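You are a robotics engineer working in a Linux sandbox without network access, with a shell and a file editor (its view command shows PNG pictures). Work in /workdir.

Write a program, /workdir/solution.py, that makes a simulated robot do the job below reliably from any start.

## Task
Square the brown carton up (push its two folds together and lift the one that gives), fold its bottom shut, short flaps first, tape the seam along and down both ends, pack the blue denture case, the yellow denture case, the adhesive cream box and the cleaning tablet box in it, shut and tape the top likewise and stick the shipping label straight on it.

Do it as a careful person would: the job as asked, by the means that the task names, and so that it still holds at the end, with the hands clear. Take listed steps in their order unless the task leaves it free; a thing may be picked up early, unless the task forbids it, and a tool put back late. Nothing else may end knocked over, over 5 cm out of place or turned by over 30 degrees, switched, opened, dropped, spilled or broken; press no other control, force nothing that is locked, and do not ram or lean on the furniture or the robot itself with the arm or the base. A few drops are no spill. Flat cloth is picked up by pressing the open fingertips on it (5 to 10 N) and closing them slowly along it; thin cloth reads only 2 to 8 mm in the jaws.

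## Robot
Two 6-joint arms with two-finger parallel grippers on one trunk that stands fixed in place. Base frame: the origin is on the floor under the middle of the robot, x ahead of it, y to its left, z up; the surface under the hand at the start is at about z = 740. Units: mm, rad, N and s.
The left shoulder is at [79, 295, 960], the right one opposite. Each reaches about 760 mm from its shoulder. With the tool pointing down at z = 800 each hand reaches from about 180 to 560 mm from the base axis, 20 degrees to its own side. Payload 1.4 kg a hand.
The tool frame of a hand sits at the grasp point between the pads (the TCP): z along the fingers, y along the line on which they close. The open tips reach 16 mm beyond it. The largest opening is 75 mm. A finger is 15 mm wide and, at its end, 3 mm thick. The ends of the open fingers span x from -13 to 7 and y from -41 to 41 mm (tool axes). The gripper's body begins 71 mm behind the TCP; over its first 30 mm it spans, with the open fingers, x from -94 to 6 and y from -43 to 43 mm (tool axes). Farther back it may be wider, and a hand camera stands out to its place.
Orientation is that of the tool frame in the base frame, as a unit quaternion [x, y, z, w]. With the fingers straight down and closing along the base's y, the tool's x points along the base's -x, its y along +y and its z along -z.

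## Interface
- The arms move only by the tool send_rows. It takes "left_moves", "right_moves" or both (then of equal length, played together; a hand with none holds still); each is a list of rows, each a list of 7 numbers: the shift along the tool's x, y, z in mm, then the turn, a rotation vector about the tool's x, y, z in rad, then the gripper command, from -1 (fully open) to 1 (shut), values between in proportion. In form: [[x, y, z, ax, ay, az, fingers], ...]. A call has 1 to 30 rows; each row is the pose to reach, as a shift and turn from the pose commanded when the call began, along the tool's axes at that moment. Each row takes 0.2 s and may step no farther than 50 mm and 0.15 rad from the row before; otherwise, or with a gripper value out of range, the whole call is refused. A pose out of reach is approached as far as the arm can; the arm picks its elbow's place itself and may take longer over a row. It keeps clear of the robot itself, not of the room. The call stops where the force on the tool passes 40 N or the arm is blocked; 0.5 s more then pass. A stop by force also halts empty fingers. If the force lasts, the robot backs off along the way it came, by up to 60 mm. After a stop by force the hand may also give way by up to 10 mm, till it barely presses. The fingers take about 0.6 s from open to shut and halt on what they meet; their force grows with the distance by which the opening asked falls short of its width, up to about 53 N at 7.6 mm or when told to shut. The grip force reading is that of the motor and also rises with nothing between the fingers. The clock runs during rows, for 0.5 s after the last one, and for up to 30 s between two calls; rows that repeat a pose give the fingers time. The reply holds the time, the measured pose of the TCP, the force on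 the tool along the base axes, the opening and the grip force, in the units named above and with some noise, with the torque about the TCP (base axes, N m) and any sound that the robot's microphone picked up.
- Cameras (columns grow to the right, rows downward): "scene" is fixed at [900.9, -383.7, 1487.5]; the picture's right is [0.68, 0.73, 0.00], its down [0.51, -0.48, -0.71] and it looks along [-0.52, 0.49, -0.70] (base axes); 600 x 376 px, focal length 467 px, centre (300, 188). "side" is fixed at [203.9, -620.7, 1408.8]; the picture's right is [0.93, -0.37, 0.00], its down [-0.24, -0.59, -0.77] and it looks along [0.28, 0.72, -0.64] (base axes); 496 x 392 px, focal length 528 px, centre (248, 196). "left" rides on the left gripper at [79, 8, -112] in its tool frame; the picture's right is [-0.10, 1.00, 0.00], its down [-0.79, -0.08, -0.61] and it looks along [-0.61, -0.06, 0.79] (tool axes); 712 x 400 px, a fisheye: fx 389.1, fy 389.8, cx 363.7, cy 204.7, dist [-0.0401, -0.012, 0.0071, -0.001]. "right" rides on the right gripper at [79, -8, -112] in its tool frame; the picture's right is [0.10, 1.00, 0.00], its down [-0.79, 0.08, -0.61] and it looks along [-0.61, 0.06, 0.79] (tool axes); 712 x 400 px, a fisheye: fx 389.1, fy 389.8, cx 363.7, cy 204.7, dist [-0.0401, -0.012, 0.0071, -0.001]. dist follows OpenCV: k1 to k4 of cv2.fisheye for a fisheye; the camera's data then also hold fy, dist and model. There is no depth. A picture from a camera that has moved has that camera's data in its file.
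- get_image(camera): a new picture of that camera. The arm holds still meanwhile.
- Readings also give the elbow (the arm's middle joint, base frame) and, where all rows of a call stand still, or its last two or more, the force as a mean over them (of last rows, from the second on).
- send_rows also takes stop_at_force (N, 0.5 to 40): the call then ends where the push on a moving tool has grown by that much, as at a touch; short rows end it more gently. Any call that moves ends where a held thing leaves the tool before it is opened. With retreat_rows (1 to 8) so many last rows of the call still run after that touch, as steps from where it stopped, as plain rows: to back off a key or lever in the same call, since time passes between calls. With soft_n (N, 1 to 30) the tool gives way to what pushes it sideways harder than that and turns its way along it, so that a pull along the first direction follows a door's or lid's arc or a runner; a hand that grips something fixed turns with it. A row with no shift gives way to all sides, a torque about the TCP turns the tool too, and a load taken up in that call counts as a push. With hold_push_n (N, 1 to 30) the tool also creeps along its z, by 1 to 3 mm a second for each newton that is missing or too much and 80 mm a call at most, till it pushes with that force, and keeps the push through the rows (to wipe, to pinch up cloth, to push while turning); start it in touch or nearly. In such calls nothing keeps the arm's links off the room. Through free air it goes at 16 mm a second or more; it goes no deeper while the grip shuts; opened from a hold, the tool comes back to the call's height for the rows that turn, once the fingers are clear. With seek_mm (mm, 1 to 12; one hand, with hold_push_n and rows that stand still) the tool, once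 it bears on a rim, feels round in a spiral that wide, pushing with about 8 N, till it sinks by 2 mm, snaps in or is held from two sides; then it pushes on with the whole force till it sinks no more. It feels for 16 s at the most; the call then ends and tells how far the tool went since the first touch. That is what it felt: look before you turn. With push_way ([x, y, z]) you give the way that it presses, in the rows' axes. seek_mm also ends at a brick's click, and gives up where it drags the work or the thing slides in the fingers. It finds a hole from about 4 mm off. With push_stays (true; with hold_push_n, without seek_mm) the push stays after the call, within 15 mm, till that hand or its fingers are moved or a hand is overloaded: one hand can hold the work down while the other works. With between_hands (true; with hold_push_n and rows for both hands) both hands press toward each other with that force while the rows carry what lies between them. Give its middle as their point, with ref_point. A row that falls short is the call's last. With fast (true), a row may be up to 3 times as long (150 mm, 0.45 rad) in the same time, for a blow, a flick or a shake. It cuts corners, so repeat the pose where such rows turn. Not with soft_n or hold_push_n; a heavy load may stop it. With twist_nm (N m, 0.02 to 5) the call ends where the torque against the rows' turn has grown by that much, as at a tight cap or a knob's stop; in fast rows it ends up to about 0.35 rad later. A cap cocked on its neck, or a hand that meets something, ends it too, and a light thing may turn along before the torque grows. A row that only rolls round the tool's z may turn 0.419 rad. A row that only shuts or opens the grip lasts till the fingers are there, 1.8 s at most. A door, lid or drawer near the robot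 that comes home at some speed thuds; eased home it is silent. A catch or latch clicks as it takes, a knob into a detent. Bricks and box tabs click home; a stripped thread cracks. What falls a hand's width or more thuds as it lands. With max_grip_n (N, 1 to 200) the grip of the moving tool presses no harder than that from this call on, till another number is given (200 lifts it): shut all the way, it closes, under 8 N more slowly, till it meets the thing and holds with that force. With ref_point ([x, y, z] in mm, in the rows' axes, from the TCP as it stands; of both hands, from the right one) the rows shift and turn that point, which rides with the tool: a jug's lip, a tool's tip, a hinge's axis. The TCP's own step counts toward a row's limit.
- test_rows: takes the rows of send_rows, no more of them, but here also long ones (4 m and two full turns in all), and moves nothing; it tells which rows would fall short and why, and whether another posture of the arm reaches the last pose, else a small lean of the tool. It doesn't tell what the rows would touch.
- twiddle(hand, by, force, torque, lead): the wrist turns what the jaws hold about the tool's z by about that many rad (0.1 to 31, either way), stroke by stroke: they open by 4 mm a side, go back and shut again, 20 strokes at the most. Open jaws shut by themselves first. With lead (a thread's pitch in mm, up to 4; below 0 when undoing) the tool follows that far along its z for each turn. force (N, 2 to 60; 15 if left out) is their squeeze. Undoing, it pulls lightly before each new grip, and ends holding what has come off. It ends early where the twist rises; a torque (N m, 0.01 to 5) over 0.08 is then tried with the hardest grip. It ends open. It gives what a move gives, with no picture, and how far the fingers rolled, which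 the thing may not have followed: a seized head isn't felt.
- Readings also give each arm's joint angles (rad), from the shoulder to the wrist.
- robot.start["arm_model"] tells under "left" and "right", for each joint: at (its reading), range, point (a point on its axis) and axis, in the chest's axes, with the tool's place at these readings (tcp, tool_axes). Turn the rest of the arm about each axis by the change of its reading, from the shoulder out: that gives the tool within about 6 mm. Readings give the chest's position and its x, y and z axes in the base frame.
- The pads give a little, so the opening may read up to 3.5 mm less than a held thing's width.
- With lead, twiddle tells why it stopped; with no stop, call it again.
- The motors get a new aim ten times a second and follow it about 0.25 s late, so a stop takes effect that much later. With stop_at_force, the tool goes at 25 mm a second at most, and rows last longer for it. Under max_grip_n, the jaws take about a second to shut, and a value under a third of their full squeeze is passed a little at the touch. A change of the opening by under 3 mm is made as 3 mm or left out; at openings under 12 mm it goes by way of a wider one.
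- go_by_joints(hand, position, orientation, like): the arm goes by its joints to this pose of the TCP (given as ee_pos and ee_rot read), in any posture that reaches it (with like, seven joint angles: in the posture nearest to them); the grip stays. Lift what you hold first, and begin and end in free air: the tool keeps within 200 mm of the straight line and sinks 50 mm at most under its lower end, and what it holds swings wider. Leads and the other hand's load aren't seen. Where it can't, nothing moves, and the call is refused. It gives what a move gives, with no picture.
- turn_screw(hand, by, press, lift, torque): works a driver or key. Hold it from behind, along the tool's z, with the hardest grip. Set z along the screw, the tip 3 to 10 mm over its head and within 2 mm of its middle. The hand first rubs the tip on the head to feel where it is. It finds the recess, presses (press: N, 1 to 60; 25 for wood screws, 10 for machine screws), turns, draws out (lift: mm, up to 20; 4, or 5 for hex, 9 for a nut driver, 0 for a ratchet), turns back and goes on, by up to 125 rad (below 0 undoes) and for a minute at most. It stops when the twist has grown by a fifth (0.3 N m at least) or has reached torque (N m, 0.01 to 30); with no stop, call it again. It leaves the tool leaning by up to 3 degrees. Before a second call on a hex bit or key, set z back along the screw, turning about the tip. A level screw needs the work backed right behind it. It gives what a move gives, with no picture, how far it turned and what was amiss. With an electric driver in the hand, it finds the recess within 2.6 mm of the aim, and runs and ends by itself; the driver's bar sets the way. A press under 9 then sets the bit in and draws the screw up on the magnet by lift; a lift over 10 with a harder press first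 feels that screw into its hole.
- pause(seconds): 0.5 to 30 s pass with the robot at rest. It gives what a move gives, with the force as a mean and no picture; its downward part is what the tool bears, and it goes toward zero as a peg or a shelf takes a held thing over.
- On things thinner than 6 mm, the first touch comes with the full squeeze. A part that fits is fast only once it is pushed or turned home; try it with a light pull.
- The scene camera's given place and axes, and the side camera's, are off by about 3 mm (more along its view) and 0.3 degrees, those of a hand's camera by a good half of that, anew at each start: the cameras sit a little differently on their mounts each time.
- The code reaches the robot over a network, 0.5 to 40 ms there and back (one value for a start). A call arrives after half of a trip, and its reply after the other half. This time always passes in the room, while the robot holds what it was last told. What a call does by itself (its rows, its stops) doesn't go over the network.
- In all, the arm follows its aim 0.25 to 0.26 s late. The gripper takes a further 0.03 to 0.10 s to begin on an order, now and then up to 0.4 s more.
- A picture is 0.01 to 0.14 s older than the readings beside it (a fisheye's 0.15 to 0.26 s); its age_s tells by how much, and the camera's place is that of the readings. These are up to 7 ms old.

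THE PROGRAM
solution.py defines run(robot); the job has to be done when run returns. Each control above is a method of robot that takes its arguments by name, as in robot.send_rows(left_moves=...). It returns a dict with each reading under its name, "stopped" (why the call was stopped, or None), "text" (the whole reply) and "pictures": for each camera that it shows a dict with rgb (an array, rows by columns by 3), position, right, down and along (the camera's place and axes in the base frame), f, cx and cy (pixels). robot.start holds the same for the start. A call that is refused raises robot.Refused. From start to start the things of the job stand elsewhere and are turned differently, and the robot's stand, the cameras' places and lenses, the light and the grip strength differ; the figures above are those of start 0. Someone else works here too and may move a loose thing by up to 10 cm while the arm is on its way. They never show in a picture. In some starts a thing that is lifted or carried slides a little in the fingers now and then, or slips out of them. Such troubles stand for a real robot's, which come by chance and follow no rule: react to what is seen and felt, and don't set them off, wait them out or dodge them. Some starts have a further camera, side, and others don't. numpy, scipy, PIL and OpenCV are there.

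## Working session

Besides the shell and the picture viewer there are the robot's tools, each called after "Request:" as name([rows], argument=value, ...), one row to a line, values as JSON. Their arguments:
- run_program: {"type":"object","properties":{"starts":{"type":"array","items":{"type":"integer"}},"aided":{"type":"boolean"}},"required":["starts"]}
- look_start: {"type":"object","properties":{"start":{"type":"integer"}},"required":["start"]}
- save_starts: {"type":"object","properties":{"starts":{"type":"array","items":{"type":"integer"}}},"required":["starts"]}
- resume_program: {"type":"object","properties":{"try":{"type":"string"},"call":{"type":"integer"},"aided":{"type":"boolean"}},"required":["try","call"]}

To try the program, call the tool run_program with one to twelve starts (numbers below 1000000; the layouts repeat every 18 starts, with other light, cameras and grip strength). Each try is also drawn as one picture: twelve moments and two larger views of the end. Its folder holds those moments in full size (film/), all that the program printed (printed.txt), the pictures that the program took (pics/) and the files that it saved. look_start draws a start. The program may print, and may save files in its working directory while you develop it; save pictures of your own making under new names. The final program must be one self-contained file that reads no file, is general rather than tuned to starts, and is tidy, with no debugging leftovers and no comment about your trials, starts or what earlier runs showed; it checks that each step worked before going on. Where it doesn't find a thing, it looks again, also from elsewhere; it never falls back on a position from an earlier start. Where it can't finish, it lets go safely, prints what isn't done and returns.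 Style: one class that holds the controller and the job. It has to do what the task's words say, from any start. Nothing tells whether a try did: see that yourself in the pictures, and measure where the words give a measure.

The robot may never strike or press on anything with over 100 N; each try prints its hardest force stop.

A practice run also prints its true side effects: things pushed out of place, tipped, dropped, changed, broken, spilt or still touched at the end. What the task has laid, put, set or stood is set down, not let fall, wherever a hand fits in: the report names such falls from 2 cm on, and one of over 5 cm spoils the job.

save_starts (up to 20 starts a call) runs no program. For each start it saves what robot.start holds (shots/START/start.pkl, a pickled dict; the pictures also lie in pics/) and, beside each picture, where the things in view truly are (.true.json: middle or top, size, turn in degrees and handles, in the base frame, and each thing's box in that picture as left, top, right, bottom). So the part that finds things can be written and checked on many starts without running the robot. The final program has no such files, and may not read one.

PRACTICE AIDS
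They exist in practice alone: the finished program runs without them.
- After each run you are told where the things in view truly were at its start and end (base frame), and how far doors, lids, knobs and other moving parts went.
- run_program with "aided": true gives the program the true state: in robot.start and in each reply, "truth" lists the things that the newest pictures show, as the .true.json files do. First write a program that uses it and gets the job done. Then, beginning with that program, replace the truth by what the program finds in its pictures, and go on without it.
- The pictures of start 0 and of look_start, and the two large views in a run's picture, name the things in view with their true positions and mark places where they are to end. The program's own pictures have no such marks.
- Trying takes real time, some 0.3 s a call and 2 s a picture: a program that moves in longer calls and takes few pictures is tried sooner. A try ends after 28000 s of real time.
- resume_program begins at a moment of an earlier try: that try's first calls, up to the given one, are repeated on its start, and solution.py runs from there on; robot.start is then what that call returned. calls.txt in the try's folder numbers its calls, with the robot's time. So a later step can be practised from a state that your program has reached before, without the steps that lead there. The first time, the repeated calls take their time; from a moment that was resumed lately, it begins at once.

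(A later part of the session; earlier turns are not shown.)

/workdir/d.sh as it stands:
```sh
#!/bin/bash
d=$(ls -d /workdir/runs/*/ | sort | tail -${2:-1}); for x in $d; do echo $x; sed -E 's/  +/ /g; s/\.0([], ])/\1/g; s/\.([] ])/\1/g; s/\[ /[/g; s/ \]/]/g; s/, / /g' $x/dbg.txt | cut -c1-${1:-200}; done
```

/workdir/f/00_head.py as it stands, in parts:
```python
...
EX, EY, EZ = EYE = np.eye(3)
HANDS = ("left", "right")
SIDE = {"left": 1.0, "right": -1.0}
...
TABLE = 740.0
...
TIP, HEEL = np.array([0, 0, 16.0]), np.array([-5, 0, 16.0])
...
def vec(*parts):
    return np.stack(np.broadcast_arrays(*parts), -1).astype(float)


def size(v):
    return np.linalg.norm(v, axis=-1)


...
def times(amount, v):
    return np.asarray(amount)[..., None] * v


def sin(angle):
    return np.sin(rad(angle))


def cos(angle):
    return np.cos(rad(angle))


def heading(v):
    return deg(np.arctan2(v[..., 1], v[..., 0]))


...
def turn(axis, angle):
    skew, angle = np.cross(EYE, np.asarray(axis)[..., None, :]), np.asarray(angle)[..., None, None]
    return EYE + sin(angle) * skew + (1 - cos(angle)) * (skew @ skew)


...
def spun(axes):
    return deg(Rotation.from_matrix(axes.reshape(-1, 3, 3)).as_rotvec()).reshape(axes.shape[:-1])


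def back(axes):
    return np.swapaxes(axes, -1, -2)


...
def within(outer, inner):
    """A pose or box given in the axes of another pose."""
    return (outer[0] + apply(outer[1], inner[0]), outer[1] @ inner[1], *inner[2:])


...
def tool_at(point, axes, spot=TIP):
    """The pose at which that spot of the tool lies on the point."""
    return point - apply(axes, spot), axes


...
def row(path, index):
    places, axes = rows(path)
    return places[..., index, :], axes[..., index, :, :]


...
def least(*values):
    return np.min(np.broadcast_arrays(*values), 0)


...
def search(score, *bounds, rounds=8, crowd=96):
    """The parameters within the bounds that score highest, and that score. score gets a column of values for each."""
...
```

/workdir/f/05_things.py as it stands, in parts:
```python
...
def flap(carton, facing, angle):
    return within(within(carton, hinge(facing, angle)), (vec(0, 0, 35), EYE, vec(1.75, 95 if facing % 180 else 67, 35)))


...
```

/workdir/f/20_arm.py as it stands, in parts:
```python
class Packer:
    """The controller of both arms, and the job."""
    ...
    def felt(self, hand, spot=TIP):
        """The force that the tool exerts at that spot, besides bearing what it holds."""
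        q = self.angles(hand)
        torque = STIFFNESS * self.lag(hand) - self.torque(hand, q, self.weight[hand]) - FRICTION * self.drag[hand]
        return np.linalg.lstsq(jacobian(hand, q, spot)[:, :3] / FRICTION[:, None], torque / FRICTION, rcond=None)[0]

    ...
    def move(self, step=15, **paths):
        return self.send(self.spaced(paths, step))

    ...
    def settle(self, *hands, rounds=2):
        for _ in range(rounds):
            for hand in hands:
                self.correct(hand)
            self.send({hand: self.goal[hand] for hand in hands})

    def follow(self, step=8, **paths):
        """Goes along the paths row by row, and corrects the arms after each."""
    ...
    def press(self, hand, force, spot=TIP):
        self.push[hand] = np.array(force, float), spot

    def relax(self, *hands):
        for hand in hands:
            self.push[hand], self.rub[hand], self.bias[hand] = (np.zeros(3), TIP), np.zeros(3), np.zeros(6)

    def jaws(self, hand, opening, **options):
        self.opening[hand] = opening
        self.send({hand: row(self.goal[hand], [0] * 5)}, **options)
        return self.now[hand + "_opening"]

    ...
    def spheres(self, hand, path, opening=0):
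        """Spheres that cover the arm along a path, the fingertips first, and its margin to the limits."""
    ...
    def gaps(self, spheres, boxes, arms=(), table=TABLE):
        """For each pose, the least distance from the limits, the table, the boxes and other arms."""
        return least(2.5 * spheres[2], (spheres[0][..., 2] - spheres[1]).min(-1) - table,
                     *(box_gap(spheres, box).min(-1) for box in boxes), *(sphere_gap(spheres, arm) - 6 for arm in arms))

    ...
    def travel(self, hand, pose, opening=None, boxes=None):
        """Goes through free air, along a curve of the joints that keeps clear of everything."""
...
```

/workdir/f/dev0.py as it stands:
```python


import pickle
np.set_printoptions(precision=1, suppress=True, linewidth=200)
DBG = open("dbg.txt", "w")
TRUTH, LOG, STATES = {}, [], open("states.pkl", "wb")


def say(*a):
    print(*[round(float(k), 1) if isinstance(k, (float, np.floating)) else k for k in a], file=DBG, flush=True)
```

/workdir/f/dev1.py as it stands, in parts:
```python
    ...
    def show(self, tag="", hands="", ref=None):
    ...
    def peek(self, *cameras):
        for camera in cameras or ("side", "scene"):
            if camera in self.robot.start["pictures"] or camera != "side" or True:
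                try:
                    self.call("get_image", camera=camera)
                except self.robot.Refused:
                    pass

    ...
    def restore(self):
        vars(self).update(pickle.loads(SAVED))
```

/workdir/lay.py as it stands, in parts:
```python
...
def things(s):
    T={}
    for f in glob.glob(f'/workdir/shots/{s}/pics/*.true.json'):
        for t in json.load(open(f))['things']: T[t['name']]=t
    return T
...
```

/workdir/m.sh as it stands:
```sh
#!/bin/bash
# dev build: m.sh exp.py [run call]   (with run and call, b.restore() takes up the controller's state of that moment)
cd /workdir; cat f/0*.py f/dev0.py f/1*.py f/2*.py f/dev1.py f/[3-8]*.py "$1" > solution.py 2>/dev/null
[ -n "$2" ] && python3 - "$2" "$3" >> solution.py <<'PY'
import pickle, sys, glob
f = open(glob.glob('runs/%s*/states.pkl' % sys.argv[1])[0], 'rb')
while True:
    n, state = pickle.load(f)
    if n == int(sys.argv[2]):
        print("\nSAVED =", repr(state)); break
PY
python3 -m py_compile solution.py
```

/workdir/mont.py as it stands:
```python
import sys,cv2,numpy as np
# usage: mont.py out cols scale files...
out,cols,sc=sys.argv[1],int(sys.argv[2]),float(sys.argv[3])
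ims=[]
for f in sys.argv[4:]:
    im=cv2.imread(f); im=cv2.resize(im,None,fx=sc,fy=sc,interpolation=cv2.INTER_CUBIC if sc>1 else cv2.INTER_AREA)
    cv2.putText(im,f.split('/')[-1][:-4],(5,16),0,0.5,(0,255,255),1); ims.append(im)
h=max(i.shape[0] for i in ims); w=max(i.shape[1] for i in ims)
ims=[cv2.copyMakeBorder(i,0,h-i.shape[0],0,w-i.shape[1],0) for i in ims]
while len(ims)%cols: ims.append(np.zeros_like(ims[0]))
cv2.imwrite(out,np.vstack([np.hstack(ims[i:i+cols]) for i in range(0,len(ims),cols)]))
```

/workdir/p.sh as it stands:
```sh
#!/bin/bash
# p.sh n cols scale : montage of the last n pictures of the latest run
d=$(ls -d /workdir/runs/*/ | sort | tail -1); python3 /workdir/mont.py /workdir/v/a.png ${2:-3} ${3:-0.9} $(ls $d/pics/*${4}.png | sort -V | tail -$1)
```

Request:
resume_program(try="056_start5", call=384, aided=true)

```text
start 5: the program ran to its end; ended at 510 s after 39 calls; force stops 0; side effects: none; picture: runs/063_start5/film.png
truly, at the start (base frame, mm): blue denture case middle [568.0, 219.0, 758.0], turned -82.0 degrees; brown carton inside top [348.0, 178.0, 813.0], turned -86.0 degrees; yellow denture case middle [569.0, 84.0, 758.0], turned 11.0 degrees; adhesive cream box middle [366.0, -171.0, 752.0], turned 144.0 degrees; cleaning tablet box middle [573.0, -31.0, 757.0], turned -102.0 degrees; shipping label middle [530.0, -160.0, 815.0], turned -86.0 degrees; brown carton left bottom flap middle [308.0, 200.0, 748.0], turned to 0.0 degrees (shut 90.0, open 0.0); brown carton left wall middle [388.0, 206.0, 748.0], turned to 2.0 degrees (shut 90.0, open 0.0); brown carton front bottom flap middle [306.0, 175.0, 742.0], turned to 0.0 degrees (shut 90.0, open 0.0); brown carton left top flap middle [468.0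, 211.0, 748.0], turned to 0.0 degrees (shut 90.0, open 0.0); brown carton front top flap middle [474.0, 187.0, 742.0], turned to 0.0 degrees (shut 90.0, open 0.0); brown carton back bottom flap middle [316.0, 35.0, 751.0], turned to 0.0 degrees (shut 90.0, open 0.0); brown carton back wall middle [400.0, 41.0, 751.0], turned to 178.0 degrees (shut 90.0, open 0.0); red tape gun middle [418.0, 395.0, 769.0], turned 9.0 degrees; brown carton right bottom flap middle [322.0, 10.0, 744.0], turned to -0.0 degrees (shut 90.0, open 0.0); brown carton right wall middle [402.0, 16.0, 744.0], turned to 2.0 degrees (shut 90.0, open 0.0)
truly, at the end (base frame, mm): brown carton middle [370.0, 112.0, 859.0], turned -176.0 degrees; blue denture case middle [568.0, 218.0, 758.0], turned -82.0 degrees; brown carton inside top [375.0, 41.0, 901.0], turned -176.0 degrees; yellow denture case middle [569.0, 84.0, 758.0], turned 11.0 degrees; adhesive cream box middle [366.0, -171.0, 752.0], turned 144.0 degrees; cleaning tablet box middle [573.0, -31.0, 757.0], turned -102.0 degrees; shipping label middle [530.0, -160.0, 815.0], turned -86.0 degrees; brown carton back bottom flap middle [371.0, 4.0, 907.0], turned to 90.3 degrees (shut 90.0, open 0.0); brown carton front bottom flap middle [373.0, 77.0, 907.0], turned to 90.2 degrees (shut 90.0, open 0.0); brown carton back wall middle [373.0, -31.0, 858.0], turned to 92.7 degrees (shut 90.0, open 0.0); brown carton right bottom flap middle [311.0, 35.0, 903.0], turned to 90.0 degrees (shut 90.0, open 0.0); brown carton left bottom flap middle [433.0, 46.0, 903.0], turned to 90.0 degrees (shut 90.0, open 0.0); brown carton right wall middle [275.0, 34.0, 859.0], turned to 87.3 degrees (shut 90.0, open 0.0); brown carton left wall middle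 [469.0, 47.0, 859.0], turned to 87.3 degrees (shut 90.0, open 0.0); brown carton back top flap middle [373.0, -26.0, 775.0], turned to 8.1 degrees (shut 90.0, open 0.0); brown carton right top flap middle [275.0, 35.0, 779.0], turned to 0.0 degrees (shut 90.0, open 0.0)
truly, parts that move: brown carton left bottom flap turns from 90 (shut) to 0 (open) degrees: 0 at the start, 0 to 90 on the way, 90 at the end; brown carton left wall turns from 90 (shut) to 0 (open) degrees: 2 at the start, 2 to 87.3 on the way, 87.3 at the end; brown carton front bottom flap turns from 90 (shut) to 0 (open) degrees: 0 at the start, 0 to 90.2 on the way, 90.2 at the end; brown carton left top flap turns from 90 (shut) to 0 (open) degrees: 0 at the start, 0 to 0 on the way, 0 at the end; brown carton front top flap turns from 90 (shut) to 0 (open) degrees: 0 at the start, 0 to 0 on the way, 0 at the end; brown carton back bottom flap turns from 90 (shut) to 0 (open) degrees: 0 at the start, 0 to 90.3 on the way, 90.3 at the end; brown carton back wall turns from 90 (shut) to 0 (open) degrees: 178 at the start, 92.7 to 178 on the way, 92.7 at the end; brown carton right bottom flap turns from 90 (shut) to 0 (open) degrees: -0 at the start, -0 to 90 on the way, 90 at the end
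```

```bash
cd /workdir && ./d.sh 260 | sed -E 's/ [a-zA-Z]bf=(90|89)//g; s/ e \[[^]]*\] [0-9.]*//g' | grep -v -E "turn [0-9]|pitch" | tail -n +9; ./p.sh 4 4 0.8
```

```text
  398 [811 910] [388 39 906] [366.9 109 876.3] [400.7 -34.2 878] [1.4 -8.4 1.1] [-2.2 9.5 0.2]
  399 [811 909] [389 42 905] [373.6 113.1 875.8] [395.1 -31.8 877.7] [0.9 -9 0.8] [-1.2 9.3 0.7]
  400 [811 907] [389 43 901] [379.1 115.6 870.5] [391.3 -30.4 869.5] [0.1 -8.8 0.7] [-0.4 10.2 0.5]
tumble [-2.1 20 124.7 23.6 120.7] 26.1
410 near btf=8 lw=87 [391 44 901] -176 t90 |l [-41.1 73.7 -11.6] F [1.2 -3.8 0.3] |r [-39.7 -75 -11.1] F [0.2 1.3 -0.1]
  411 [811 907] [391 44 901] [341.3 113.5 847.9] [351.8 -32.7 848.6] [1.5 -12.3 -0.9] [-0.7 10.1 -0]
  412 [813 917] [394 43 907] [343.5 113.5 856.2] [351.3 -33 856.9] [0.9 -11.2 0.2] [-0.7 10.1 -0.4]
  413 [816 931] [399 43 914] [346 114.5 867.7] [353.9 -32.1 866.6] [1.5 -12.9 1] [-0.8 9.9 -0.3]
  414 [820 945] [403 43 923] [346.1 113.9 879.3] [354.7 -32.7 877.7] [1.8 -13 1.9] [-1.1 10 0.6]
  415 [822 956] [405 43 929] [345.9 113.6 888.8] [355.9 -32.7 886.5] [0.8 -12.5 -0.4] [-1.5 10 -0.1]
  416 [819 966] [411 44 929] [346.7 113.5 896.3] [357.5 -32.9 893.6] [1.3 -12.5 0.6] [-1.1 11.1 0.9]
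  417 [818 974] [415 44 935] [351.9 115.7 902.9] [358 -31.1 904.6] [1.8 -13.6 0.9] [-1.2 11.2 0.4]
  418 [812 913] [376 43 904] [359.7 115.7 914.2] [355 -30.2 911.8] [-0.3 -11.8 -0] [-0.4 12.1 -0.4]
  419 [811 912] [377 44 906] [359 116.2 913] [357.2 -29.1 916.9] [-0.2 -12.4 0.4] [0 10.5 0.7]
  420 [811 907] [375 41 901] [348.6 102.6 927.2] [357.5 -14.8 932.9] [-0.3 -3 0.5] [-0.7 0.7 0.4]
  421 [811 907] [375 41 901] [356.7 103.2 930.1] [360.4 -14.4 929.7] [1.2 -3.2 -0.9] [0.3 0.3 -0.4]
  422 [811 907] [375 41 901] [356.7 103.2 930.1] [360.4 -14.4 929.7] [1.2 -3.2 -0.9] [0.3 0.3 -0.4]
  423 [811 907] [375 41 901] [356.7 103.2 930.1] [360.4 -14.4 929.7] [1.2 -3.2 -0.9] [0.3 0.3 -0.4]
423 end btf=8 lw=87 [375 41 901] -176 t90
```

```bash
cd /workdir && cat >> f/dev1.py <<'E'

    def true_box(self):
        """Full pose from the truth: z toward the bottom flaps."""
        TRUTH.clear()
        self.peek()
        model = {"brown carton": vec(0, 71.5, 0), "back wall": vec(0, -71.5, 0), "left wall": vec(97, 0, 0), "right wall": vec(-97, 0, 0)}
        for name, facing in (("left", 0), ("front", 90), ("right", 180), ("back", 270)):
            for end, z in (("bottom", 1), ("top", -1)):
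                n = "%s %s flap" % (name, end)
                if n in TRUTH:
                    model[n] = flap((np.zeros(3), EYE), facing, TRUTH[n]["now"])[0] * (1.02, 1.02, z)
        A, B = (np.array(v, float) for v in zip(*[(p, TRUTH[n]["centre"]) for n, p in model.items() if n in TRUTH]))
        R = Rotation.align_vectors(B - B.mean(0), A - A.mean(0))[0].as_matrix()
        return B.mean(0) - R @ A.mean(0), R
E
cat > f/55_turn.py <<'E'

    def turn_over(self, place):
        """Both hands pinch the long walls, set the carton straight and tumble it forward by quarter turns till it stands on its bottom."""
        for _ in range(9):
            carton = self.true_box()
            carton = within(carton, (np.zeros(3), turn(EZ, 180 * (carton[1][1, 1] < 0))))
            yaw = heading(carton[1][:, 1]) - 90
            pitch = round(heading((turn(EZ, -yaw) @ carton[1])[::-2, 2]) / 90) % 4 * 90
            say("carton", carton[0], yaw, pitch)  #DEV
            if pitch == 180:
                return
            if abs(yaw) > 20 or size((carton[0] - place)[:2]) > 60:
                self.tumble(carton, place, pitch, pitch, (0, 10))
            else:
                self.tumble(carton, place + (30 - pitch / 3) * EX, pitch, pitch + 90, (0, -34) if pitch else (-40, -10))

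    def tumble(self, carton, place, first, last, spot):
        room, share, yaw = self.room("carton"), np.linspace(0, 1, 7), heading(carton[1][:, 1]) - 90
        pitches = first + share * (last - first)
        places = carton[0] + times(share, place - carton[0])
        places[:, 2] = TABLE + 97 * abs(sin(pitches)) + np.maximum(119 * cos(pitches), -50 * cos(pitches))
        places[1:-1, 2] += 8

        def carrying(swing):
            return places, turn(EZ, yaw + share * (swing - yaw)) @ turn(EY, pitches)

        def pinching(hand, swing, cone, aim, off=0):
            point, axes = within(carrying(swing), (vec(spot[0], SIDE[hand] * (72 + off), spot[1]), turn(EY, aim - first - (pitches - first) / 6)))
            return tool_at(point, axes @ turn(EX, SIDE[hand] * (90 - cone)))

        def score(swing, *ways):
            arms = [self.spheres(hand, pinching(hand, swing, *way)) for hand, way in zip(HANDS, (ways[:2], ways[2:]))]
            return least(self.gaps(arms[0], room, arms[1:]), self.gaps(arms[1], room), 35).min(-1) - (ways[0] + ways[2] + 4 * abs(swing - straight))[:, 0] / 10

        straight = heading(place - 60 * EX) / 2
        (swing, *ways), best = search(score, (-25, 25), *[(20, 38), (85, 180)] * 2, crowd=64)
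        say("tumble", vec(swing, *ways), best)  #DEV
        path, ways = carrying(swing), dict(zip(HANDS, (ways[:2], ways[2:])))

        def hands(k, off=1):
            return {hand: row(pinching(hand, swing, *ways[hand], off), k) for hand in HANDS}

        self.things["carton"] = within(row(path, 0), (vec(0, 0, -35), EYE, vec(97, 72, 85)))
        for hand, pose in hands(0, 30).items():
            self.travel(hand, pose, 0)
        self.follow(15, **hands(0, 12))
        self.settle(*HANDS, rounds=1)
        self.move(4, **hands(0))
        for k in range(7):
            for hand in HANDS:
                self.press(hand, -9 * SIDE[hand] * path[1][k, :, 1])
            self.follow(20, **hands(k))
            say("   .", self.calls, pitches[k], TRUTH.get("brown carton", {}).get("foot_top_z"), self.felt("left"), self.felt("right"))  #DEV
            if size(self.point("left") - self.point("right")) < 135:
                break
        self.relax(*HANDS)
        self.move(**hands([k] * 3))
        self.move(6, **hands(k, 30))
        self.things["carton"] = within(row(path, k), (vec(0, 0, -35), EYE, vec(97, 72, 85)))
E
cat > x4.py <<'E'


def run(robot):
    b = Packer(robot); b.restore()
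    b.turn_over(vec(385, 45, 790))
    b.peek(); b.show("end")
E
./m.sh x4.py 056 384 && echo ok
```

```text
ok
```

Request:
resume_program(try="056_start5", call=384, aided=true)

```text
start 5: the program ran to its end; ended at 612 s after 156 calls; force stops 0; side effects: none; picture: runs/064_start5/film.png
truly, at the start (base frame, mm): blue denture case middle [568.0, 219.0, 758.0], turned -82.0 degrees; brown carton inside top [348.0, 178.0, 813.0], turned -86.0 degrees; yellow denture case middle [569.0, 84.0, 758.0], turned 11.0 degrees; adhesive cream box middle [366.0, -171.0, 752.0], turned 144.0 degrees; cleaning tablet box middle [573.0, -31.0, 757.0], turned -102.0 degrees; shipping label middle [530.0, -160.0, 815.0], turned -86.0 degrees; brown carton left bottom flap middle [308.0, 200.0, 748.0], turned to 0.0 degrees (shut 90.0, open 0.0); brown carton left wall middle [388.0, 206.0, 748.0], turned to 2.0 degrees (shut 90.0, open 0.0); brown carton front bottom flap middle [306.0, 175.0, 742.0], turned to 0.0 degrees (shut 90.0, open 0.0); brown carton left top flap middle [468.0, 211.0, 748.0], turned to 0.0 degrees (shut 90.0, open 0.0); brown carton front top flap middle [474.0, 187.0, 742.0], turned to 0.0 degrees (shut 90.0, open 0.0); brown carton back bottom flap middle [316.0, 35.0, 751.0], turned to 0.0 degrees (shut 90.0, open 0.0); brown carton back wall middle [400.0, 41.0, 751.0], turned to 178.0 degrees (shut 90.0, open 0.0); red tape gun middle [418.0, 395.0, 769.0], turned 9.0 degrees; brown carton right bottom flap middle [322.0, 10.0, 744.0], turned to -0.0 degrees (shut 90.0, open 0.0); brown carton right wall middle [402.0, 16.0, 744.0], turned to 2.0 degrees (shut 90.0, open 0.0)
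truly, at the end (base frame, mm): brown carton middle [317.0, 114.0, 859.0], turned -177.0 degrees; blue denture case middle [568.0, 218.0, 758.0], turned -82.0 degrees; brown carton inside top [321.0, 43.0, 901.0], turned -177.0 degrees; yellow denture case middle [569.0, 84.0, 758.0], turned 11.0 degrees; adhesive cream box middle [366.0, -171.0, 752.0], turned 144.0 degrees; cleaning tablet box middle [573.0, -31.0, 757.0], turned -102.0 degrees; shipping label middle [530.0, -160.0, 815.0], turned -86.0 degrees; brown carton back wall middle [319.0, -29.0, 858.0], turned to 92.7 degrees (shut 90.0, open 0.0); brown carton front bottom flap middle [319.0, 79.0, 907.0], turned to 90.1 degrees (shut 90.0, open 0.0); brown carton back bottom flap middle [317.0, 6.0, 907.0], turned to 90.2 degrees (shut 90.0, open 0.0); brown carton left bottom flap middle [379.0, 47.0, 903.0], turned to 89.8 degrees (shut 90.0, open 0.0); brown carton left wall middle [415.0, 48.0, 859.0], turned to 87.3 degrees (shut 90.0, open 0.0); brown carton back top flap middle [319.0, -24.0, 775.0], turned to 8.2 degrees (shut 90.0, open 0.0); brown carton left top flap middle [415.0, 48.0, 779.0], turned to 0.0 degrees (shut 90.0, open 0.0); brown carton right bottom flap middle [257.0, 37.0, 903.0], turned to 89.8 degrees (shut 90.0, open 0.0); brown carton right wall middle [221.0, 37.0, 859.0], turned to 87.3 degrees (shut 90.0, open 0.0)
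truly, parts that move: brown carton left bottom flap turns from 90 (shut) to 0 (open) degrees: 0 at the start, 0 to 90 on the way, 89.8 at the end; brown carton left wall turns from 90 (shut) to 0 (open) degrees: 2 at the start, 2 to 87.3 on the way, 87.3 at the end; brown carton front bottom flap turns from 90 (shut) to 0 (open) degrees: 0 at the start, 0 to 90.2 on the way, 90.1 at the end; brown carton left top flap turns from 90 (shut) to 0 (open) degrees: 0 at the start, 0 to 0 on the way, 0 at the end; brown carton front top flap turns from 90 (shut) to 0 (open) degrees: 0 at the start, 0 to 0 on the way, 0 at the end; brown carton back bottom flap turns from 90 (shut) to 0 (open) degrees: 0 at the start, 0 to 90.3 on the way, 90.2 at the end; brown carton back wall turns from 90 (shut) to 0 (open) degrees: 178 at the start, 92.7 to 178 on the way, 92.7 at the end; brown carton right bottom flap turns from 90 (shut) to 0 (open) degrees: -0 at the start, -0 to 90 on the way, 89.8 at the end
```

```bash
cd /workdir && ./d.sh 260 | sed -E 's/ [a-zA-Z]bf=(90|89)//g; s/ e \[[^]]*\] [0-9.]*//g'; ./p.sh 4 4 0.8
```

```text
/workdir/runs/064_start5/
carton [380.4 27.5 858.6] 31.3 0
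tumble [4 26.4 177.1 20 144.5] 30.3
  393 0 [811 907] [4.8 -8.9 -0.8] [-5.7 5.5 0.9]
  394 0 [811 907] [4.5 -9 -0.2] [-3.1 7.1 0.8]
  395 0 [811 909] [3.9 -9.9 -0.1] [-3.7 7.1 0.9]
  396 0 [811 910] [2.5 -9.2 -0.1] [-3.8 7 0.2]
  397 0 [811 911] [2 -8.5 1.1] [-2.5 8.3 -0]
  398 0 [811 911] [0.4 -7.9 0.6] [-1.5 9 0.1]
  399 0 [811 907] [-0.4 -8.9 -0.1] [-0.5 9.8 0.2]
carton [386.3 44.9 858.6] 3.5 0
tumble [-2.2 20 124.2 27.3 123] 26.9
  410 0 [811 907] [0.7 -9.9 -0.8] [-0.9 8.3 -0.3]
  413 15 [816 956] [1.2 -11.2 1] [-1.3 8.5 0.8]
  415 30 [816 986] [0.1 -10.4 0.4] [-1.2 9.4 -0]
  417 45 [811 907] [1.3 -2.6 0.3] [-0 0.1 -0.3]
carton [317.2 39.5 858.7] -1 0
tumble [3.9 20 175.2 30.9 168.1] 29.9
  428 0 [811 907] [-1.3 -8.4 -0] [-0.3 8.6 0.2]
  429 0 [811 907] [0.2 -10.7 -0.2] [0.1 9.7 0.2]
  430 0 [811 907] [-0.1 -9.4 0.4] [-0.7 9 0.5]
  431 0 [811 907] [0.5 -10.6 0.1] [-0.3 9.5 0.7]
  432 0 [811 907] [1.4 -11.2 0.3] [-1 9 0.2]
  433 0 [811 907] [1.9 -11.7 0.1] [-0.8 9.3 0]
  434 0 [811 907] [0.5 -10.2 0.2] [-1.3 8.2 0.4]
carton [315.9 41.6 858.7] 2.2 0
tumble [3.9 20 179.8 26.9 167.5] 30.3
  445 0 [811 907] [0.9 -10.3 0.1] [-0.2 9.2 0.1]
  446 0 [811 907] [1 -9.8 0.3] [-0.6 9.3 0.4]
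  447 0 [811 907] [0.8 -9.7 0.2] [-1.1 8.8 0.8]
  448 0 [811 907] [0.6 -9.8 -0.2] [-1.4 8.6 0.5]
  449 0 [811 907] [1.8 -10.9 -0.1] [-1.1 8.9 0.6]
  450 0 [811 907] [1.1 -9.9 -0.2] [-1.8 8.2 -0.2]
  451 0 [811 907] [0.9 -9.9 -0.1] [-0.8 9 0.6]
carton [316 42.2 858.7] 2.7 0
tumble [4 20 179.6 26.2 164] 30.3
  462 0 [811 907] [-0.4 -8.4 0.1] [-0.9 8.3 -0.3]
  463 0 [811 907] [0.3 -9.2 0.1] [-0.8 8.9 0.4]
  464 0 [811 907] [1.1 -9.9 0.2] [-0.9 9.2 0.6]
  465 0 [811 907] [0 -9.2 -0.1] [-0.9 9.7 0]
  466 0 [811 907] [0.6 -9.3 -0] [-0.8 9.2 0.4]
  467 0 [811 907] [1 -9.4 0.1] [-1 9.2 0.3]
  468 0 [811 907] [0.5 -8.9 0.2] [-0.9 9.1 0.5]
carton [316.1 41.9 858.7] 2.9 0
tumble [4 20.2 179.9 26.2 165.8] 30.3
  479 0 [811 907] [0.3 -8.6 0.1] [-1.1 7.2 0.2]
  480 0 [811 907] [1.2 -9.2 0.4] [-0.8 8.1 0.3]
  481 0 [811 907] [0.6 -10.4 0] [-0.4 8.1 1.2]
  482 0 [811 907] [1.3 -11 0.5] [-1.1 7.4 0.9]
  483 0 [811 907] [1.5 -10.7 0.8] [-1.1 8 0.1]
  484 0 [811 907] [0.7 -9.3 0.7] [-0.4 8.9 0.8]
  485 0 [811 907] [-0.3 -8.8 0.7] [-0.9 8.5 0.5]
carton [316.8 41.3 858.7] 2.5 0
tumble [4 20 180 26.2 166.7] 30.3
  496 0 [811 907] [-0.6 -9.4 -0] [-1 7.5 0.2]
  497 0 [811 907] [1.8 -11.5 0] [-1.3 8.9 0.6]
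  498 0 [811 907] [1.2 -11.8 -0.4] [-1.2 9.2 1]
  499 0 [811 907] [1.1 -11.4 -0.3] [-1.3 9.4 0.8]
  500 0 [811 907] [2.2 -11.3 0.1] [-1.6 9.5 0.3]
  501 0 [811 907] [1.9 -11.3 -0] [-1 10.3 0.1]
  502 0 [811 907] [0.8 -10.3 0.1] [-0.4 10.4 0.9]
carton [317 42.2 858.7] 2.7 0
tumble [4 20.5 180 24.4 164.9] 30.5
  513 0 [811 907] [-0.1 -9.3 0.1] [-1.1 8.4 0.2]
  514 0 [811 907] [0.4 -9.8 0.1] [-1 9.5 0.6]
  515 0 [811 907] [1 -11.2 -0.2] [-1.2 9.3 0.7]
  516 0 [811 907] [1.3 -11.1 -0.1] [-0.8 9.3 1]
  517 0 [811 907] [1.6 -11.3 0.1] [-1.1 9.1 0.6]
  518 0 [811 907] [1.5 -10.8 0.1] [-1.6 8.7 -0]
  519 0 [811 907] [1 -10.2 0.2] [-1.3 9.1 0.3]
carton [317.4 41.4 858.7] 2.6 0
tumble [4 20 180 26.2 166.7] 30.3
  530 0 [811 907] [-0.2 -9.1 -0.2] [-0.9 8.4 0.3]
  531 0 [811 907] [1.1 -10.3 -0.1] [-1.1 9.1 0.7]
  532 0 [811 907] [0.8 -10.6 -0.4] [-1.1 9.9 0.2]
  533 0 [811 907] [2 -11.5 -0.3] [-0.8 9.6 0.5]
  534 0 [811 907] [2.1 -11.2 -0.1] [-1.5 8.2 0.6]
  535 0 [811 907] [2.1 -10.7 0] [-1.1 9 0.7]
  536 0 [811 907] [0.6 -9.8 -0.1] [-1.3 8.6 0.5]
540 end btf=8 lw=87 [321 43 901] -177 t90
```

```bash
cd /workdir && cat > x4.py <<'E'


def drag(b, cones, aims, by, opening=0, force=9):
    carton = b.true_box()
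    carton = within(carton, (np.zeros(3), turn(EZ, 180 * (carton[1][1, 1] < 0))))
    carton = carton[0], turn(EZ, heading(carton[1][:, 0]))
    def hands(x, off=1, z=0):
        out = {}
        for hand, cone, aim in zip(HANDS, cones, aims):
            point, axes = within(carton, (vec(x, SIDE[hand] * (72 + off), z), turn(EY, aim)))
            out[hand] = tool_at(point, axes @ turn(EX, SIDE[hand] * (90 - cone)))
        return out
    b.things["carton"] = within(carton, (vec(0, 0, -35), EYE, vec(97, 72, 85)))
    for hand, pose in hands(0, 30).items():
        b.travel(hand, pose, opening)
    b.follow(15, **hands(0, 12)); b.settle(*HANDS, rounds=1); b.move(4, **hands(0))
    for hand in HANDS:
        b.press(hand, -force * SIDE[hand] * carton[1][:, 1])
    b.follow(20, **hands(0)); b.follow(12, **hands(by))
    f = b.felt("left"), b.felt("right"), [spun(back(b.goal[h][1]) @ b.pose(h)[1]) for h in HANDS]
    b.relax(*HANDS); b.move(**hands(np.array([by] * 3))); b.move(6, **hands(by, 30))
    say("DRAG", cones, aims, opening, by, "moved", b.true_box()[0] - carton[0], *f)


def run(robot):
    b = Packer(robot); b.restore()
    place = vec(385, 45, 790)
    def C():
        carton = b.true_box()
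        return within(carton, (np.zeros(3), turn(EZ, 180 * (carton[1][1, 1] < 0))))
    b.tumble(C(), place, 0, 0, (0, 10))
    drag(b, (20, 26), (180, 166), 20)
    drag(b, (20, 27), (124, 123), -20)
    b.tumble(C(), place + 30 * EX, 0, 90, (-40, -10))
    drag(b, (20, 26), (180, 166), 20)
    drag(b, (20, 27), (135, 135), 20)
    for h in HANDS:
        b.jaws(h, 60); b.jaws(h, 0)
    drag(b, (20, 26), (180, 166), 20)
    drag(b, (20, 27), (135, 135), 20)
E
./m.sh x4.py 056 384 && echo ok
```

```text
ok
```

Request:
resume_program(try="056_start5", call=384, aided=true)

```text
start 5: the program ran to its end; ended at 590 s after 129 calls; force stops 0; side effects: none; picture: runs/065_start5/film.png
truly, at the start (base frame, mm): blue denture case middle [568.0, 219.0, 758.0], turned -82.0 degrees; brown carton inside top [348.0, 178.0, 813.0], turned -86.0 degrees; yellow denture case middle [569.0, 84.0, 758.0], turned 11.0 degrees; adhesive cream box middle [366.0, -171.0, 752.0], turned 144.0 degrees; cleaning tablet box middle [573.0, -31.0, 757.0], turned -102.0 degrees; shipping label middle [530.0, -160.0, 815.0], turned -86.0 degrees; brown carton left bottom flap middle [308.0, 200.0, 748.0], turned to 0.0 degrees (shut 90.0, open 0.0); brown carton left wall middle [388.0, 206.0, 748.0], turned to 2.0 degrees (shut 90.0, open 0.0); brown carton front bottom flap middle [306.0, 175.0, 742.0], turned to 0.0 degrees (shut 90.0, open 0.0); brown carton left top flap middle [468.0, 211.0, 748.0], turned to 0.0 degrees (shut 90.0, open 0.0); brown carton front top flap middle [474.0, 187.0, 742.0], turned to 0.0 degrees (shut 90.0, open 0.0); brown carton back bottom flap middle [316.0, 35.0, 751.0], turned to 0.0 degrees (shut 90.0, open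 0.0); brown carton back wall middle [400.0, 41.0, 751.0], turned to 178.0 degrees (shut 90.0, open 0.0); red tape gun middle [418.0, 395.0, 769.0], turned 9.0 degrees; brown carton right bottom flap middle [322.0, 10.0, 744.0], turned to -0.0 degrees (shut 90.0, open 0.0); brown carton right wall middle [402.0, 16.0, 744.0], turned to 2.0 degrees (shut 90.0, open 0.0)
truly, at the end (base frame, mm): brown carton middle [397.0, 93.0, 859.0], turned 177.0 degrees; blue denture case middle [568.0, 218.0, 758.0], turned -82.0 degrees; brown carton inside top [393.0, 21.0, 901.0], turned 177.0 degrees; yellow denture case middle [569.0, 84.0, 758.0], turned 11.0 degrees; adhesive cream box middle [366.0, -171.0, 752.0], turned 144.0 degrees; cleaning tablet box middle [573.0, -31.0, 757.0], turned -102.0 degrees; shipping label middle [530.0, -160.0, 815.0], turned -86.0 degrees; brown carton back wall middle [383.0, -50.0, 859.0], turned to 92.7 degrees (shut 90.0, open 0.0); brown carton back bottom flap middle [385.0, -14.0, 907.0], turned to 90.2 degrees (shut 90.0, open 0.0); brown carton front bottom flap middle [395.0, 57.0, 907.0], turned to 90.2 degrees (shut 90.0, open 0.0); brown carton back top flap middle [383.0, -45.0, 775.0], turned to 7.8 degrees (shut 90.0, open 0.0); brown carton right bottom flap middle [329.0, 23.0, 903.0], turned to 89.9 degrees (shut 90.0, open 0.0); brown carton left bottom flap middle [451.0, 20.0, 903.0], turned to 89.9 degrees (shut 90.0, open 0.0); brown carton right wall middle [293.0, 27.0, 859.0], turned to 87.3 degrees (shut 90.0, open 0.0); brown carton left wall middle [487.0, 16.0, 859.0], turned to 87.3 degrees (shut 90.0, open 0.0); brown carton right top flap middle [294.0, 27.0, 779.0], turned to 0.0 degrees (shut 90.0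, open 0.0)
truly, parts that move: brown carton left bottom flap turns from 90 (shut) to 0 (open) degrees: 0 at the start, 0 to 90 on the way, 89.9 at the end; brown carton left wall turns from 90 (shut) to 0 (open) degrees: 2 at the start, 2 to 87.3 on the way, 87.3 at the end; brown carton front bottom flap turns from 90 (shut) to 0 (open) degrees: 0 at the start, 0 to 90.2 on the way, 90.2 at the end; brown carton left top flap turns from 90 (shut) to 0 (open) degrees: 0 at the start, 0 to 1.3 on the way, 1.3 at the end; brown carton front top flap turns from 90 (shut) to 0 (open) degrees: 0 at the start, 0 to 0 on the way, 0 at the end; brown carton back bottom flap turns from 90 (shut) to 0 (open) degrees: 0 at the start, 0 to 90.3 on the way, 90.2 at the end; brown carton back wall turns from 90 (shut) to 0 (open) degrees: 178 at the start, 92.7 to 178 on the way, 92.7 at the end; brown carton right bottom flap turns from 90 (shut) to 0 (open) degrees: -0 at the start, -0 to 90 on the way, 89.9 at the end
```

```bash
cd /workdir && ./d.sh 260 | tail -n +10
```

```text
DRAG (20 26) (180 166) 0 20 moved [1.1 1.5 0.1] [0.4 -9.4 -0.1] [-0.3 9.2 1.1] [array([-0.2 -0.3 0.7]) array([0.2 0  0.2])]
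DRAG (20 27) (124 123) 0 -20 moved [-19.2 0.1 -0.1] [-0.4 -9.7 -0.8] [-0.7 9 -1] [array([-0.5 -0.1 0.1]) array([-0.7 -0.4 -1])]
tumble [3 20 119.4 23.7 124.8] 22.0
  440 0 [811 907] [0.3 -9.4 -0.8] [-0.9 6.9 -0.1]
  443 15 [821 954] [1.1 -9.4 -0.4] [-0 8.8 0.3]
  445 30 [808 982] [1.1 -9.7 -0] [-0.5 8 0.6]
  447 45 [811 907] [1.3 -4.1 -0.1] [-0.1 -0 0.4]
DRAG (20 26) (180 166) 0 20 moved [0.2 0.6 -0] [0.9 -10.4 0.1] [-1.1 7.8 0.5] [array([-0.3 -0.1 0.6]) array([0.4 -0.8 -0.2])]
DRAG (20 27) (135 135) 0 20 moved [16.6 -0.9 -0.1] [0.2 -8.9 -0.5] [0.1 10.3 -1.2] [array([0.2 -0.2 -0.1]) array([-0.4 -0.2 0.1])]
DRAG (20 26) (180 166) 0 20 moved [0.7 0.8 0.1] [1.8 -10.5 0.4] [-0.3 8.3 0.5] [array([-0.3 0.1 0.4]) array([0.6 -0.8 0.4])]
DRAG (20 27) (135 135) 0 20 moved [19.6 -1.4 -0.1] [0.2 -9.5 -0.5] [0.5 10.3 -0.7] [array([-0.2 -0.4 -0.4]) array([0.6 -0.1 0.3])]
```

```bash
cd /workdir && for r in 059 060; do echo == $r; cat runs/${r}*/dbg.txt | cut -c1-170 | head -50; ls runs/${r}*; done; tail -45 runs/060*/solution.py 2>/dev/null | cut -c1-200 | grep -v SAVED
```

```text
== 059
425 open bbf=90 btf=7 Fbf=90 lbf=90 rbf=90 [400.0, 45.0, 901.0] -176 t90 |l [ -8.4  75.8 -22.6] e [ 0.2 -0.1 -0.6] 0.8 F [-0.7 -8.6  0.6] |r [ -4.5 -77.2 -23.3] e [ 2.  -
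428    (-20, 0, 0) bbf=90 btf=7 Fbf=90 lbf=89 rbf=89 [400.0, 47.0, 901.0] -176 t90
        {'left': array([-0.7, -0.1,  0.6]), 'right': array([-0.6, -0. ,  2. ])}
431    (0, 0, 0) bbf=90 btf=7 Fbf=90 lbf=89 rbf=89 [429.0, 47.0, 908.0] -176 t90
        {'left': array([-0.7, -0. ,  0.4]), 'right': array([-0.6, -0. ,  1.9])}
432    (0, 0, 5) bbf=90 btf=7 Fbf=90 lbf=89 rbf=89 [432.0, 48.0, 910.0] -176 t90
        {'left': array([-0.7, -0. ,  0.4]), 'right': array([-1. , -0.1,  1.7])}
433    (0, 0, 10) bbf=90 btf=7 Fbf=90 lbf=89 rbf=89 [435.0, 48.0, 913.0] -176 t90
        {'left': array([-0.7, -0. ,  0.3]), 'right': array([-1. , -0.1,  1.4])}
435    (0, 0, 20) bbf=90 btf=7 Fbf=90 lbf=89 rbf=89 [439.0, 48.0, 917.0] -176 t90
        {'left': array([-0.7, -0.1,  0.1]), 'right': array([-1.2, -0.1,  1.3])}
438    (0, 0, 0) bbf=90 btf=7 Fbf=90 lbf=89 rbf=89 [421.0, 47.0, 906.0] -176 t90
        {'left': array([-0.6, -0. ,  0.1]), 'right': array([-0.4, -0. ,  0.9])}
442 shut bbf=90 btf=7 Fbf=90 lbf=89 rbf=89 [414.0, 48.0, 901.0] -176 t90 |l [ -8.4  77.9 -24.2] e [ 0.2  1.9 -2.2] 0.6 F [-1.1 -8.4  0.9] |r [ -5.4 -75.  -23.4] e [ 1.  -
445    (-20, 0, 0) bbf=90 btf=7 Fbf=90 lbf=89 rbf=89 [413.0, 48.0, 902.0] -177 t91
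        {'left': array([-0.5, -0. , -0.2]), 'right': array([-0.3, -0. ,  1.7])}
448    (0, 0, 0) bbf=90 btf=7 Fbf=90 lbf=89 rbf=89 [413.0, 50.0, 901.0] -173 t90
        {'left': array([0.3, 0. , 0.4]), 'right': array([-1.4, -0.1,  1.3])}
449    (0, 0, 5) bbf=90 btf=7 Fbf=90 lbf=89 rbf=89 [413.0, 49.0, 901.0] -173 t90
        {'left': array([0.4, 0. , 0.6]), 'right': array([-2.1, -0.1,  1.1])}
450    (0, 0, 10) bbf=90 btf=7 Fbf=90 lbf=89 rbf=89 [413.0, 48.0, 901.0] -174 t90
        {'left': array([0.3, 0. , 0.4]), 'right': array([-2.2, -0.2,  0.9])}
452    (0, 0, 20) bbf=90 btf=7 Fbf=90 lbf=89 rbf=89 [414.0, 49.0, 901.0] -176 t90
        {'left': array([-0.3, -0. ,  0.4]), 'right': array([-1.6, -0.1,  1. ])}
455    (0, 0, 0) bbf=90 btf=7 Fbf=90 lbf=89 rbf=89 [414.0, 49.0, 901.0] -176 t90
        {'left': array([-0.9, -0.1,  0.7]), 'right': array([-0.6, -0. ,  0.4])}
459 high bbf=90 btf=7 Fbf=90 lbf=89 lw=87 rbf=89 [414.0, 49.0, 901.0] -176 t90 |l [-7.4 78.3 22.8] e [ 1.2  2.3 -0.2] 0.7 F [-1.2 -8.7  0.9] |r [ -6.6 -74.9  21.8] e [-0.
460    (0, 0, 5) bbf=90 btf=7 Fbf=90 lbf=89 lw=87 rbf=89 [414.0, 49.0, 901.0] -176 t90
        {'left': array([-0.8, -0.1,  0.7]), 'right': array([-0.2, -0. ,  0.5])}
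461    (0, 0, 10) bbf=90 btf=7 Fbf=90 lbf=89 lw=87 rbf=89 [414.0, 49.0, 901.0] -176 t90
        {'left': array([-1. , -0.1,  0.9]), 'right': array([-0.3, -0. ,  0.5])}
463    (0, 0, 20) bbf=90 btf=7 Fbf=90 lbf=89 lw=87 rbf=89 [414.0, 49.0, 901.0] -176 t90
        {'left': array([-1.1, -0.1,  0.9]), 'right': array([-0.5, -0. ,  0.6])}
466    (0, 0, 0) bbf=90 btf=7 Fbf=90 lbf=89 lw=87 rbf=89 [413.0, 49.0, 901.0] -176 t90
        {'left': array([-1.5, -0.1,  1. ]), 'right': array([-1.1, -0.1,  0.7])}
calls.txt
dbg.txt
film
film.png
printed.txt
solution.py
states.pkl
== 060
0 45 0 xz -0.7 67.1 (-20, 0) moved [0. 0. 0.] [-1.3 -0.4  0. ] 911.8
0 45 0 xz -0.7 67.1 (0, 0) moved [15.  2.  0.] [ 1.6 -0.3  0. ] 911.1
0 45 0 xz -0.7 67.1 (0, 20) moved [7. 5. 0.] [0.3 1.2 0. ] 911.4
0 45 0 xz -0.7 67.1 (0, 0) moved [0. 0. 0.] [-0.7 -0.4  0. ] 911.4
0 30 0 xz -0.5 46.2 (-20, 0) moved [-16.  -1.  -1.] [-3.4 -0.   0. ] 909.8
0 30 0 xz -0.5 46.2 (0, 0) moved [5. 0. 0.] [ 1.5 -0.2  0. ] 909.3
0 30 0 xz -0.5 46.2 (0, 20) moved [16. 18.  1.] [2.  2.9 0. ] 910.2
0 30 0 xz -0.5 46.2 (0, 0) moved [  0. -15.  -2.] [-0.3 -0.5  0. ] 909.4
0 12 0 xz -0.2 4.8 (-20, 0) moved [-16.   0.   0.] [-3.2  0.3  0. ] 908.7
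0 12 0 xz -0.2 4.8 (0, 0) moved [ 9.  1. -1.] [2.9 0.5 0. ] 907.9
0 12 0 xz -0.2 4.8 (0, 20) moved [15. 17.  1.] [1.1 2.2 0. ] 908.7
0 12 0 xz -0.2 4.8 (0, 0) moved [ -6. -18.  -2.] [-1.9 -1.1  0. ] 907.0
0 -12 0 xz 0.2 12.9 (-20, 0) moved [-17.   1.   0.] [-2.4  0.5  0. ] 908.7
0 -12 0 xz 0.2 12.9 (0, 0) moved [19.  0.  0.] [2.8 0.7 0. ] 908.1
0 -12 0 xz 0.2 12.9 (0, 20) moved [ 6. 17.  1.] [0. 3. 0.] 908.7
0 -12 0 xz 0.2 12.9 (0, 0) moved [ -5. -15.  -1.] [-1.6 -0.9  0. ] 907.4
0 -28 0 xz 0.5 19.8 (-20, 0) moved [-16.  -2.  -1.] [-3.2 -0.2  0. ] 909.5
0 -28 0 xz 0.5 19.8 (0, 0) moved [19.  2.  1.] [3.3 0.8 0. ] 909.7
0 -28 0 xz 0.5 19.8 (0, 20) moved [ 3. 18.  0.] [0.4 2.5 0. ] 910.1
0 -28 0 xz 0.5 19.8 (0, 0) moved [ -3. -17.  -2.] [-1.1 -1.3  0. ] 908.4
0 0 40 xz 0.0 60.8 (-20, 0) moved [-14.  -2.   0.] [-2.1  0.5  0. ] 907.8
0 0 40 xz 0.0 60.8 (0, 0) moved [16.  2.  1.] [3.3 0.6 0. ] 907.6
0 0 40 xz 0.0 60.8 (0, 20) moved [ 3. 19.  0.] [1.  3.1 0. ] 908.0
0 0 40 xz 0.0 60.8 (0, 0) moved [ -1. -18.  -1.] [-0.2 -1.1  0. ] 907.2
calls.txt
dbg.txt
film
film.png
pics
printed.txt
solution.py
states.pkl
        self.things["gun"] = (*gun, vec(153, 62, 29))
        self.travel("left", withdrawn(grip, 70), 55)
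        self.follow(15, left=withdrawn(grip, 25))
        self.move(6, left=grip)
        width = self.jaws("left", 0)
        say("gun width", width)  #DEV
        self.gun_hold = inverse(gun_grip(facing))
        self.carried["left"] = np.c_[within(self.gun_hold, (GUN_SPHERES[:, :3], EYE))[0], GUN_SPHERES[:, 3]]
        self.weight["left"] = GUN_WEIGHT * EZ, within(self.gun_hold, (vec(35, 0, -5), EYE))[0]
        del self.things["gun"]
        self.follow(left=shifted(grip, 15 * EZ))

    def holding_gun(self, gun):
        return within(gun, inverse(self.gun_hold))

    def lay_gun(self, gun):
        grip = self.holding_gun(gun)
        self.follow(left=shifted(grip, 4 * EZ))
        self.weight["left"], self.carried["left"] = (np.zeros(3), TIP), np.zeros((0, 4))
        self.relax("left")
        self.move(5, left=grip)
        self.jaws("left", 55)
        self.move(left=withdrawn(grip, 70))
        self.things["gun"] = (*gun, vec(153, 62, 29))


def run(robot):
    b = Packer(robot); b.restore()
    carton = vec(400, 45, 859), turn(EZ, 2)
    b.things["carton"] = body(carton)
    b.travel("left", (vec(330, 300, 1000), leaning(10, 0, 0)))
    for op, t, u in ((0, 45, 0), (0, 30, 0), (0, 12, 0), (0, -12, 0), (0, -28, 0), (0, 0, 40)):
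        b.peek("side"); c = vec(*TRUTH["back bottom flap"]["centre"]) + (0, 5, 0)
        Rs = turn(EZ, np.arange(0, 360, 5.)) @ leaning(0, 0, 0) @ turn(EY, -t) @ turn(EX, u)
        m = motor_angles("right", tool_at(vec(*c[:2], 930), Rs), b.error["right"])[1]; R = Rs[m.argmax()]
        at = lambda dx, dy, z: tool_at(vec(c[0] + dx, c[1] + dy, 909 + z), R)
        b.travel("right", at(0, 0, 25), op); b.settle("right", rounds=1); b.move(5, right=at(0, 0, 0))
        b.press("right", -6 * EZ); b.settle("right", rounds=1)
        for d in ((-20, 0), (0, 0), (0, 20), (0, 0)):
            p0 = vec(*TRUTH["back bottom flap"]["centre"])
            b.follow(right=at(*d, 0)); b.settle("right", rounds=1)
            say(op, t, u, "xz %.1f" % R[2, 0], m.max(), d, "moved", vec(*TRUTH["back bottom flap"]["centre"]) - p0, b.rub["right"], b.point("right")[2])
        b.relax("right"); b.move(right=at(0, 0, 30))
```

```bash
cd /workdir && cat > x4.py <<'E'


def drag(b, cone, aim, lean, opening=0, force=9):
    carton = b.true_box()
    carton = within(carton, (np.zeros(3), turn(EZ, 180 * (carton[1][1, 1] < 0))))
    carton = carton[0], turn(EZ, heading(carton[1][:, 0]))
    by = 15 if carton[0][0] < 395 else -15
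    def hands(x, off=1, z=10):
        out = {}
        for hand in HANDS:
            point, axes = within(carton, (vec(x, SIDE[hand] * (72 + off), z), turn(EY, aim)))
            out[hand] = tool_at(point, axes @ turn(EX, SIDE[hand] * (90 - cone)) @ turn(EY, lean), TIP + (0, -SIDE[hand] * opening / 2 * np.sign(cone), 0))
        return out
    b.things["carton"] = within(carton, (vec(0, 0, -35), EYE, vec(97, 72, 85)))
    m = min(b.gaps(b.spheres(h, p, opening), b.room("carton")).min() for h, p in hands(0).items())
    if m < 5:
        say("skip", cone, aim, lean, m); return
    for hand, pose in hands(0, 30).items():
        b.travel(hand, pose, opening)
    b.follow(20, **hands(0, 12)); b.settle(*HANDS, rounds=1); b.move(4, **hands(0))
    for hand in HANDS:
        b.press(hand, -force * SIDE[hand] * carton[1][:, 1])
    b.follow(20, **hands(0)); p0 = vec(*TRUTH["brown carton"]["centre"]), vec(*TRUTH["back wall"]["centre"])
    b.follow(12, **hands(by)); p1 = vec(*TRUTH["brown carton"]["centre"]), vec(*TRUTH["back wall"]["centre"])
    b.follow(12, **hands(by, z=25)); p2 = vec(*TRUTH["brown carton"]["centre"]), vec(*TRUTH["back wall"]["centre"])
    gap = size(b.point("left") - b.point("right"))
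    b.follow(12, **hands(by))
    b.relax(*HANDS); b.move(**hands(np.array([by] * 3))); b.move(6, **hands(by, 30))
    say("DRAG", cone, aim, lean, opening, force, "x", [(p1[k] - p0[k])[0] * np.sign(by) for k in (0, 1)] * np.ones(2), "z", [(p2[k] - p1[k])[2] for k in (0, 1)] * np.ones(2), gap)


def run(robot):
    b = Packer(robot); b.restore()
    place = vec(385, 45, 790)
    def C():
        carton = b.true_box()
        return within(carton, (np.zeros(3), turn(EZ, 180 * (carton[1][1, 1] < 0))))
    b.tumble(C(), place, 0, 0, (0, 10))
    for aim in (180, 150, 120):
        for cone, lean in ((25, 0), (25, 8), (25, -8), (25, 18), (25, -18), (10, 0), (10, 10), (10, -10), (40, 0), (55, 0)):
            drag(b, cone, aim, lean)
    drag(b, 25, 180, 0, 30); drag(b, 25, 180, 0, 0, 4)
E
./m.sh x4.py 056 384 && echo ok
```

```text
ok
```

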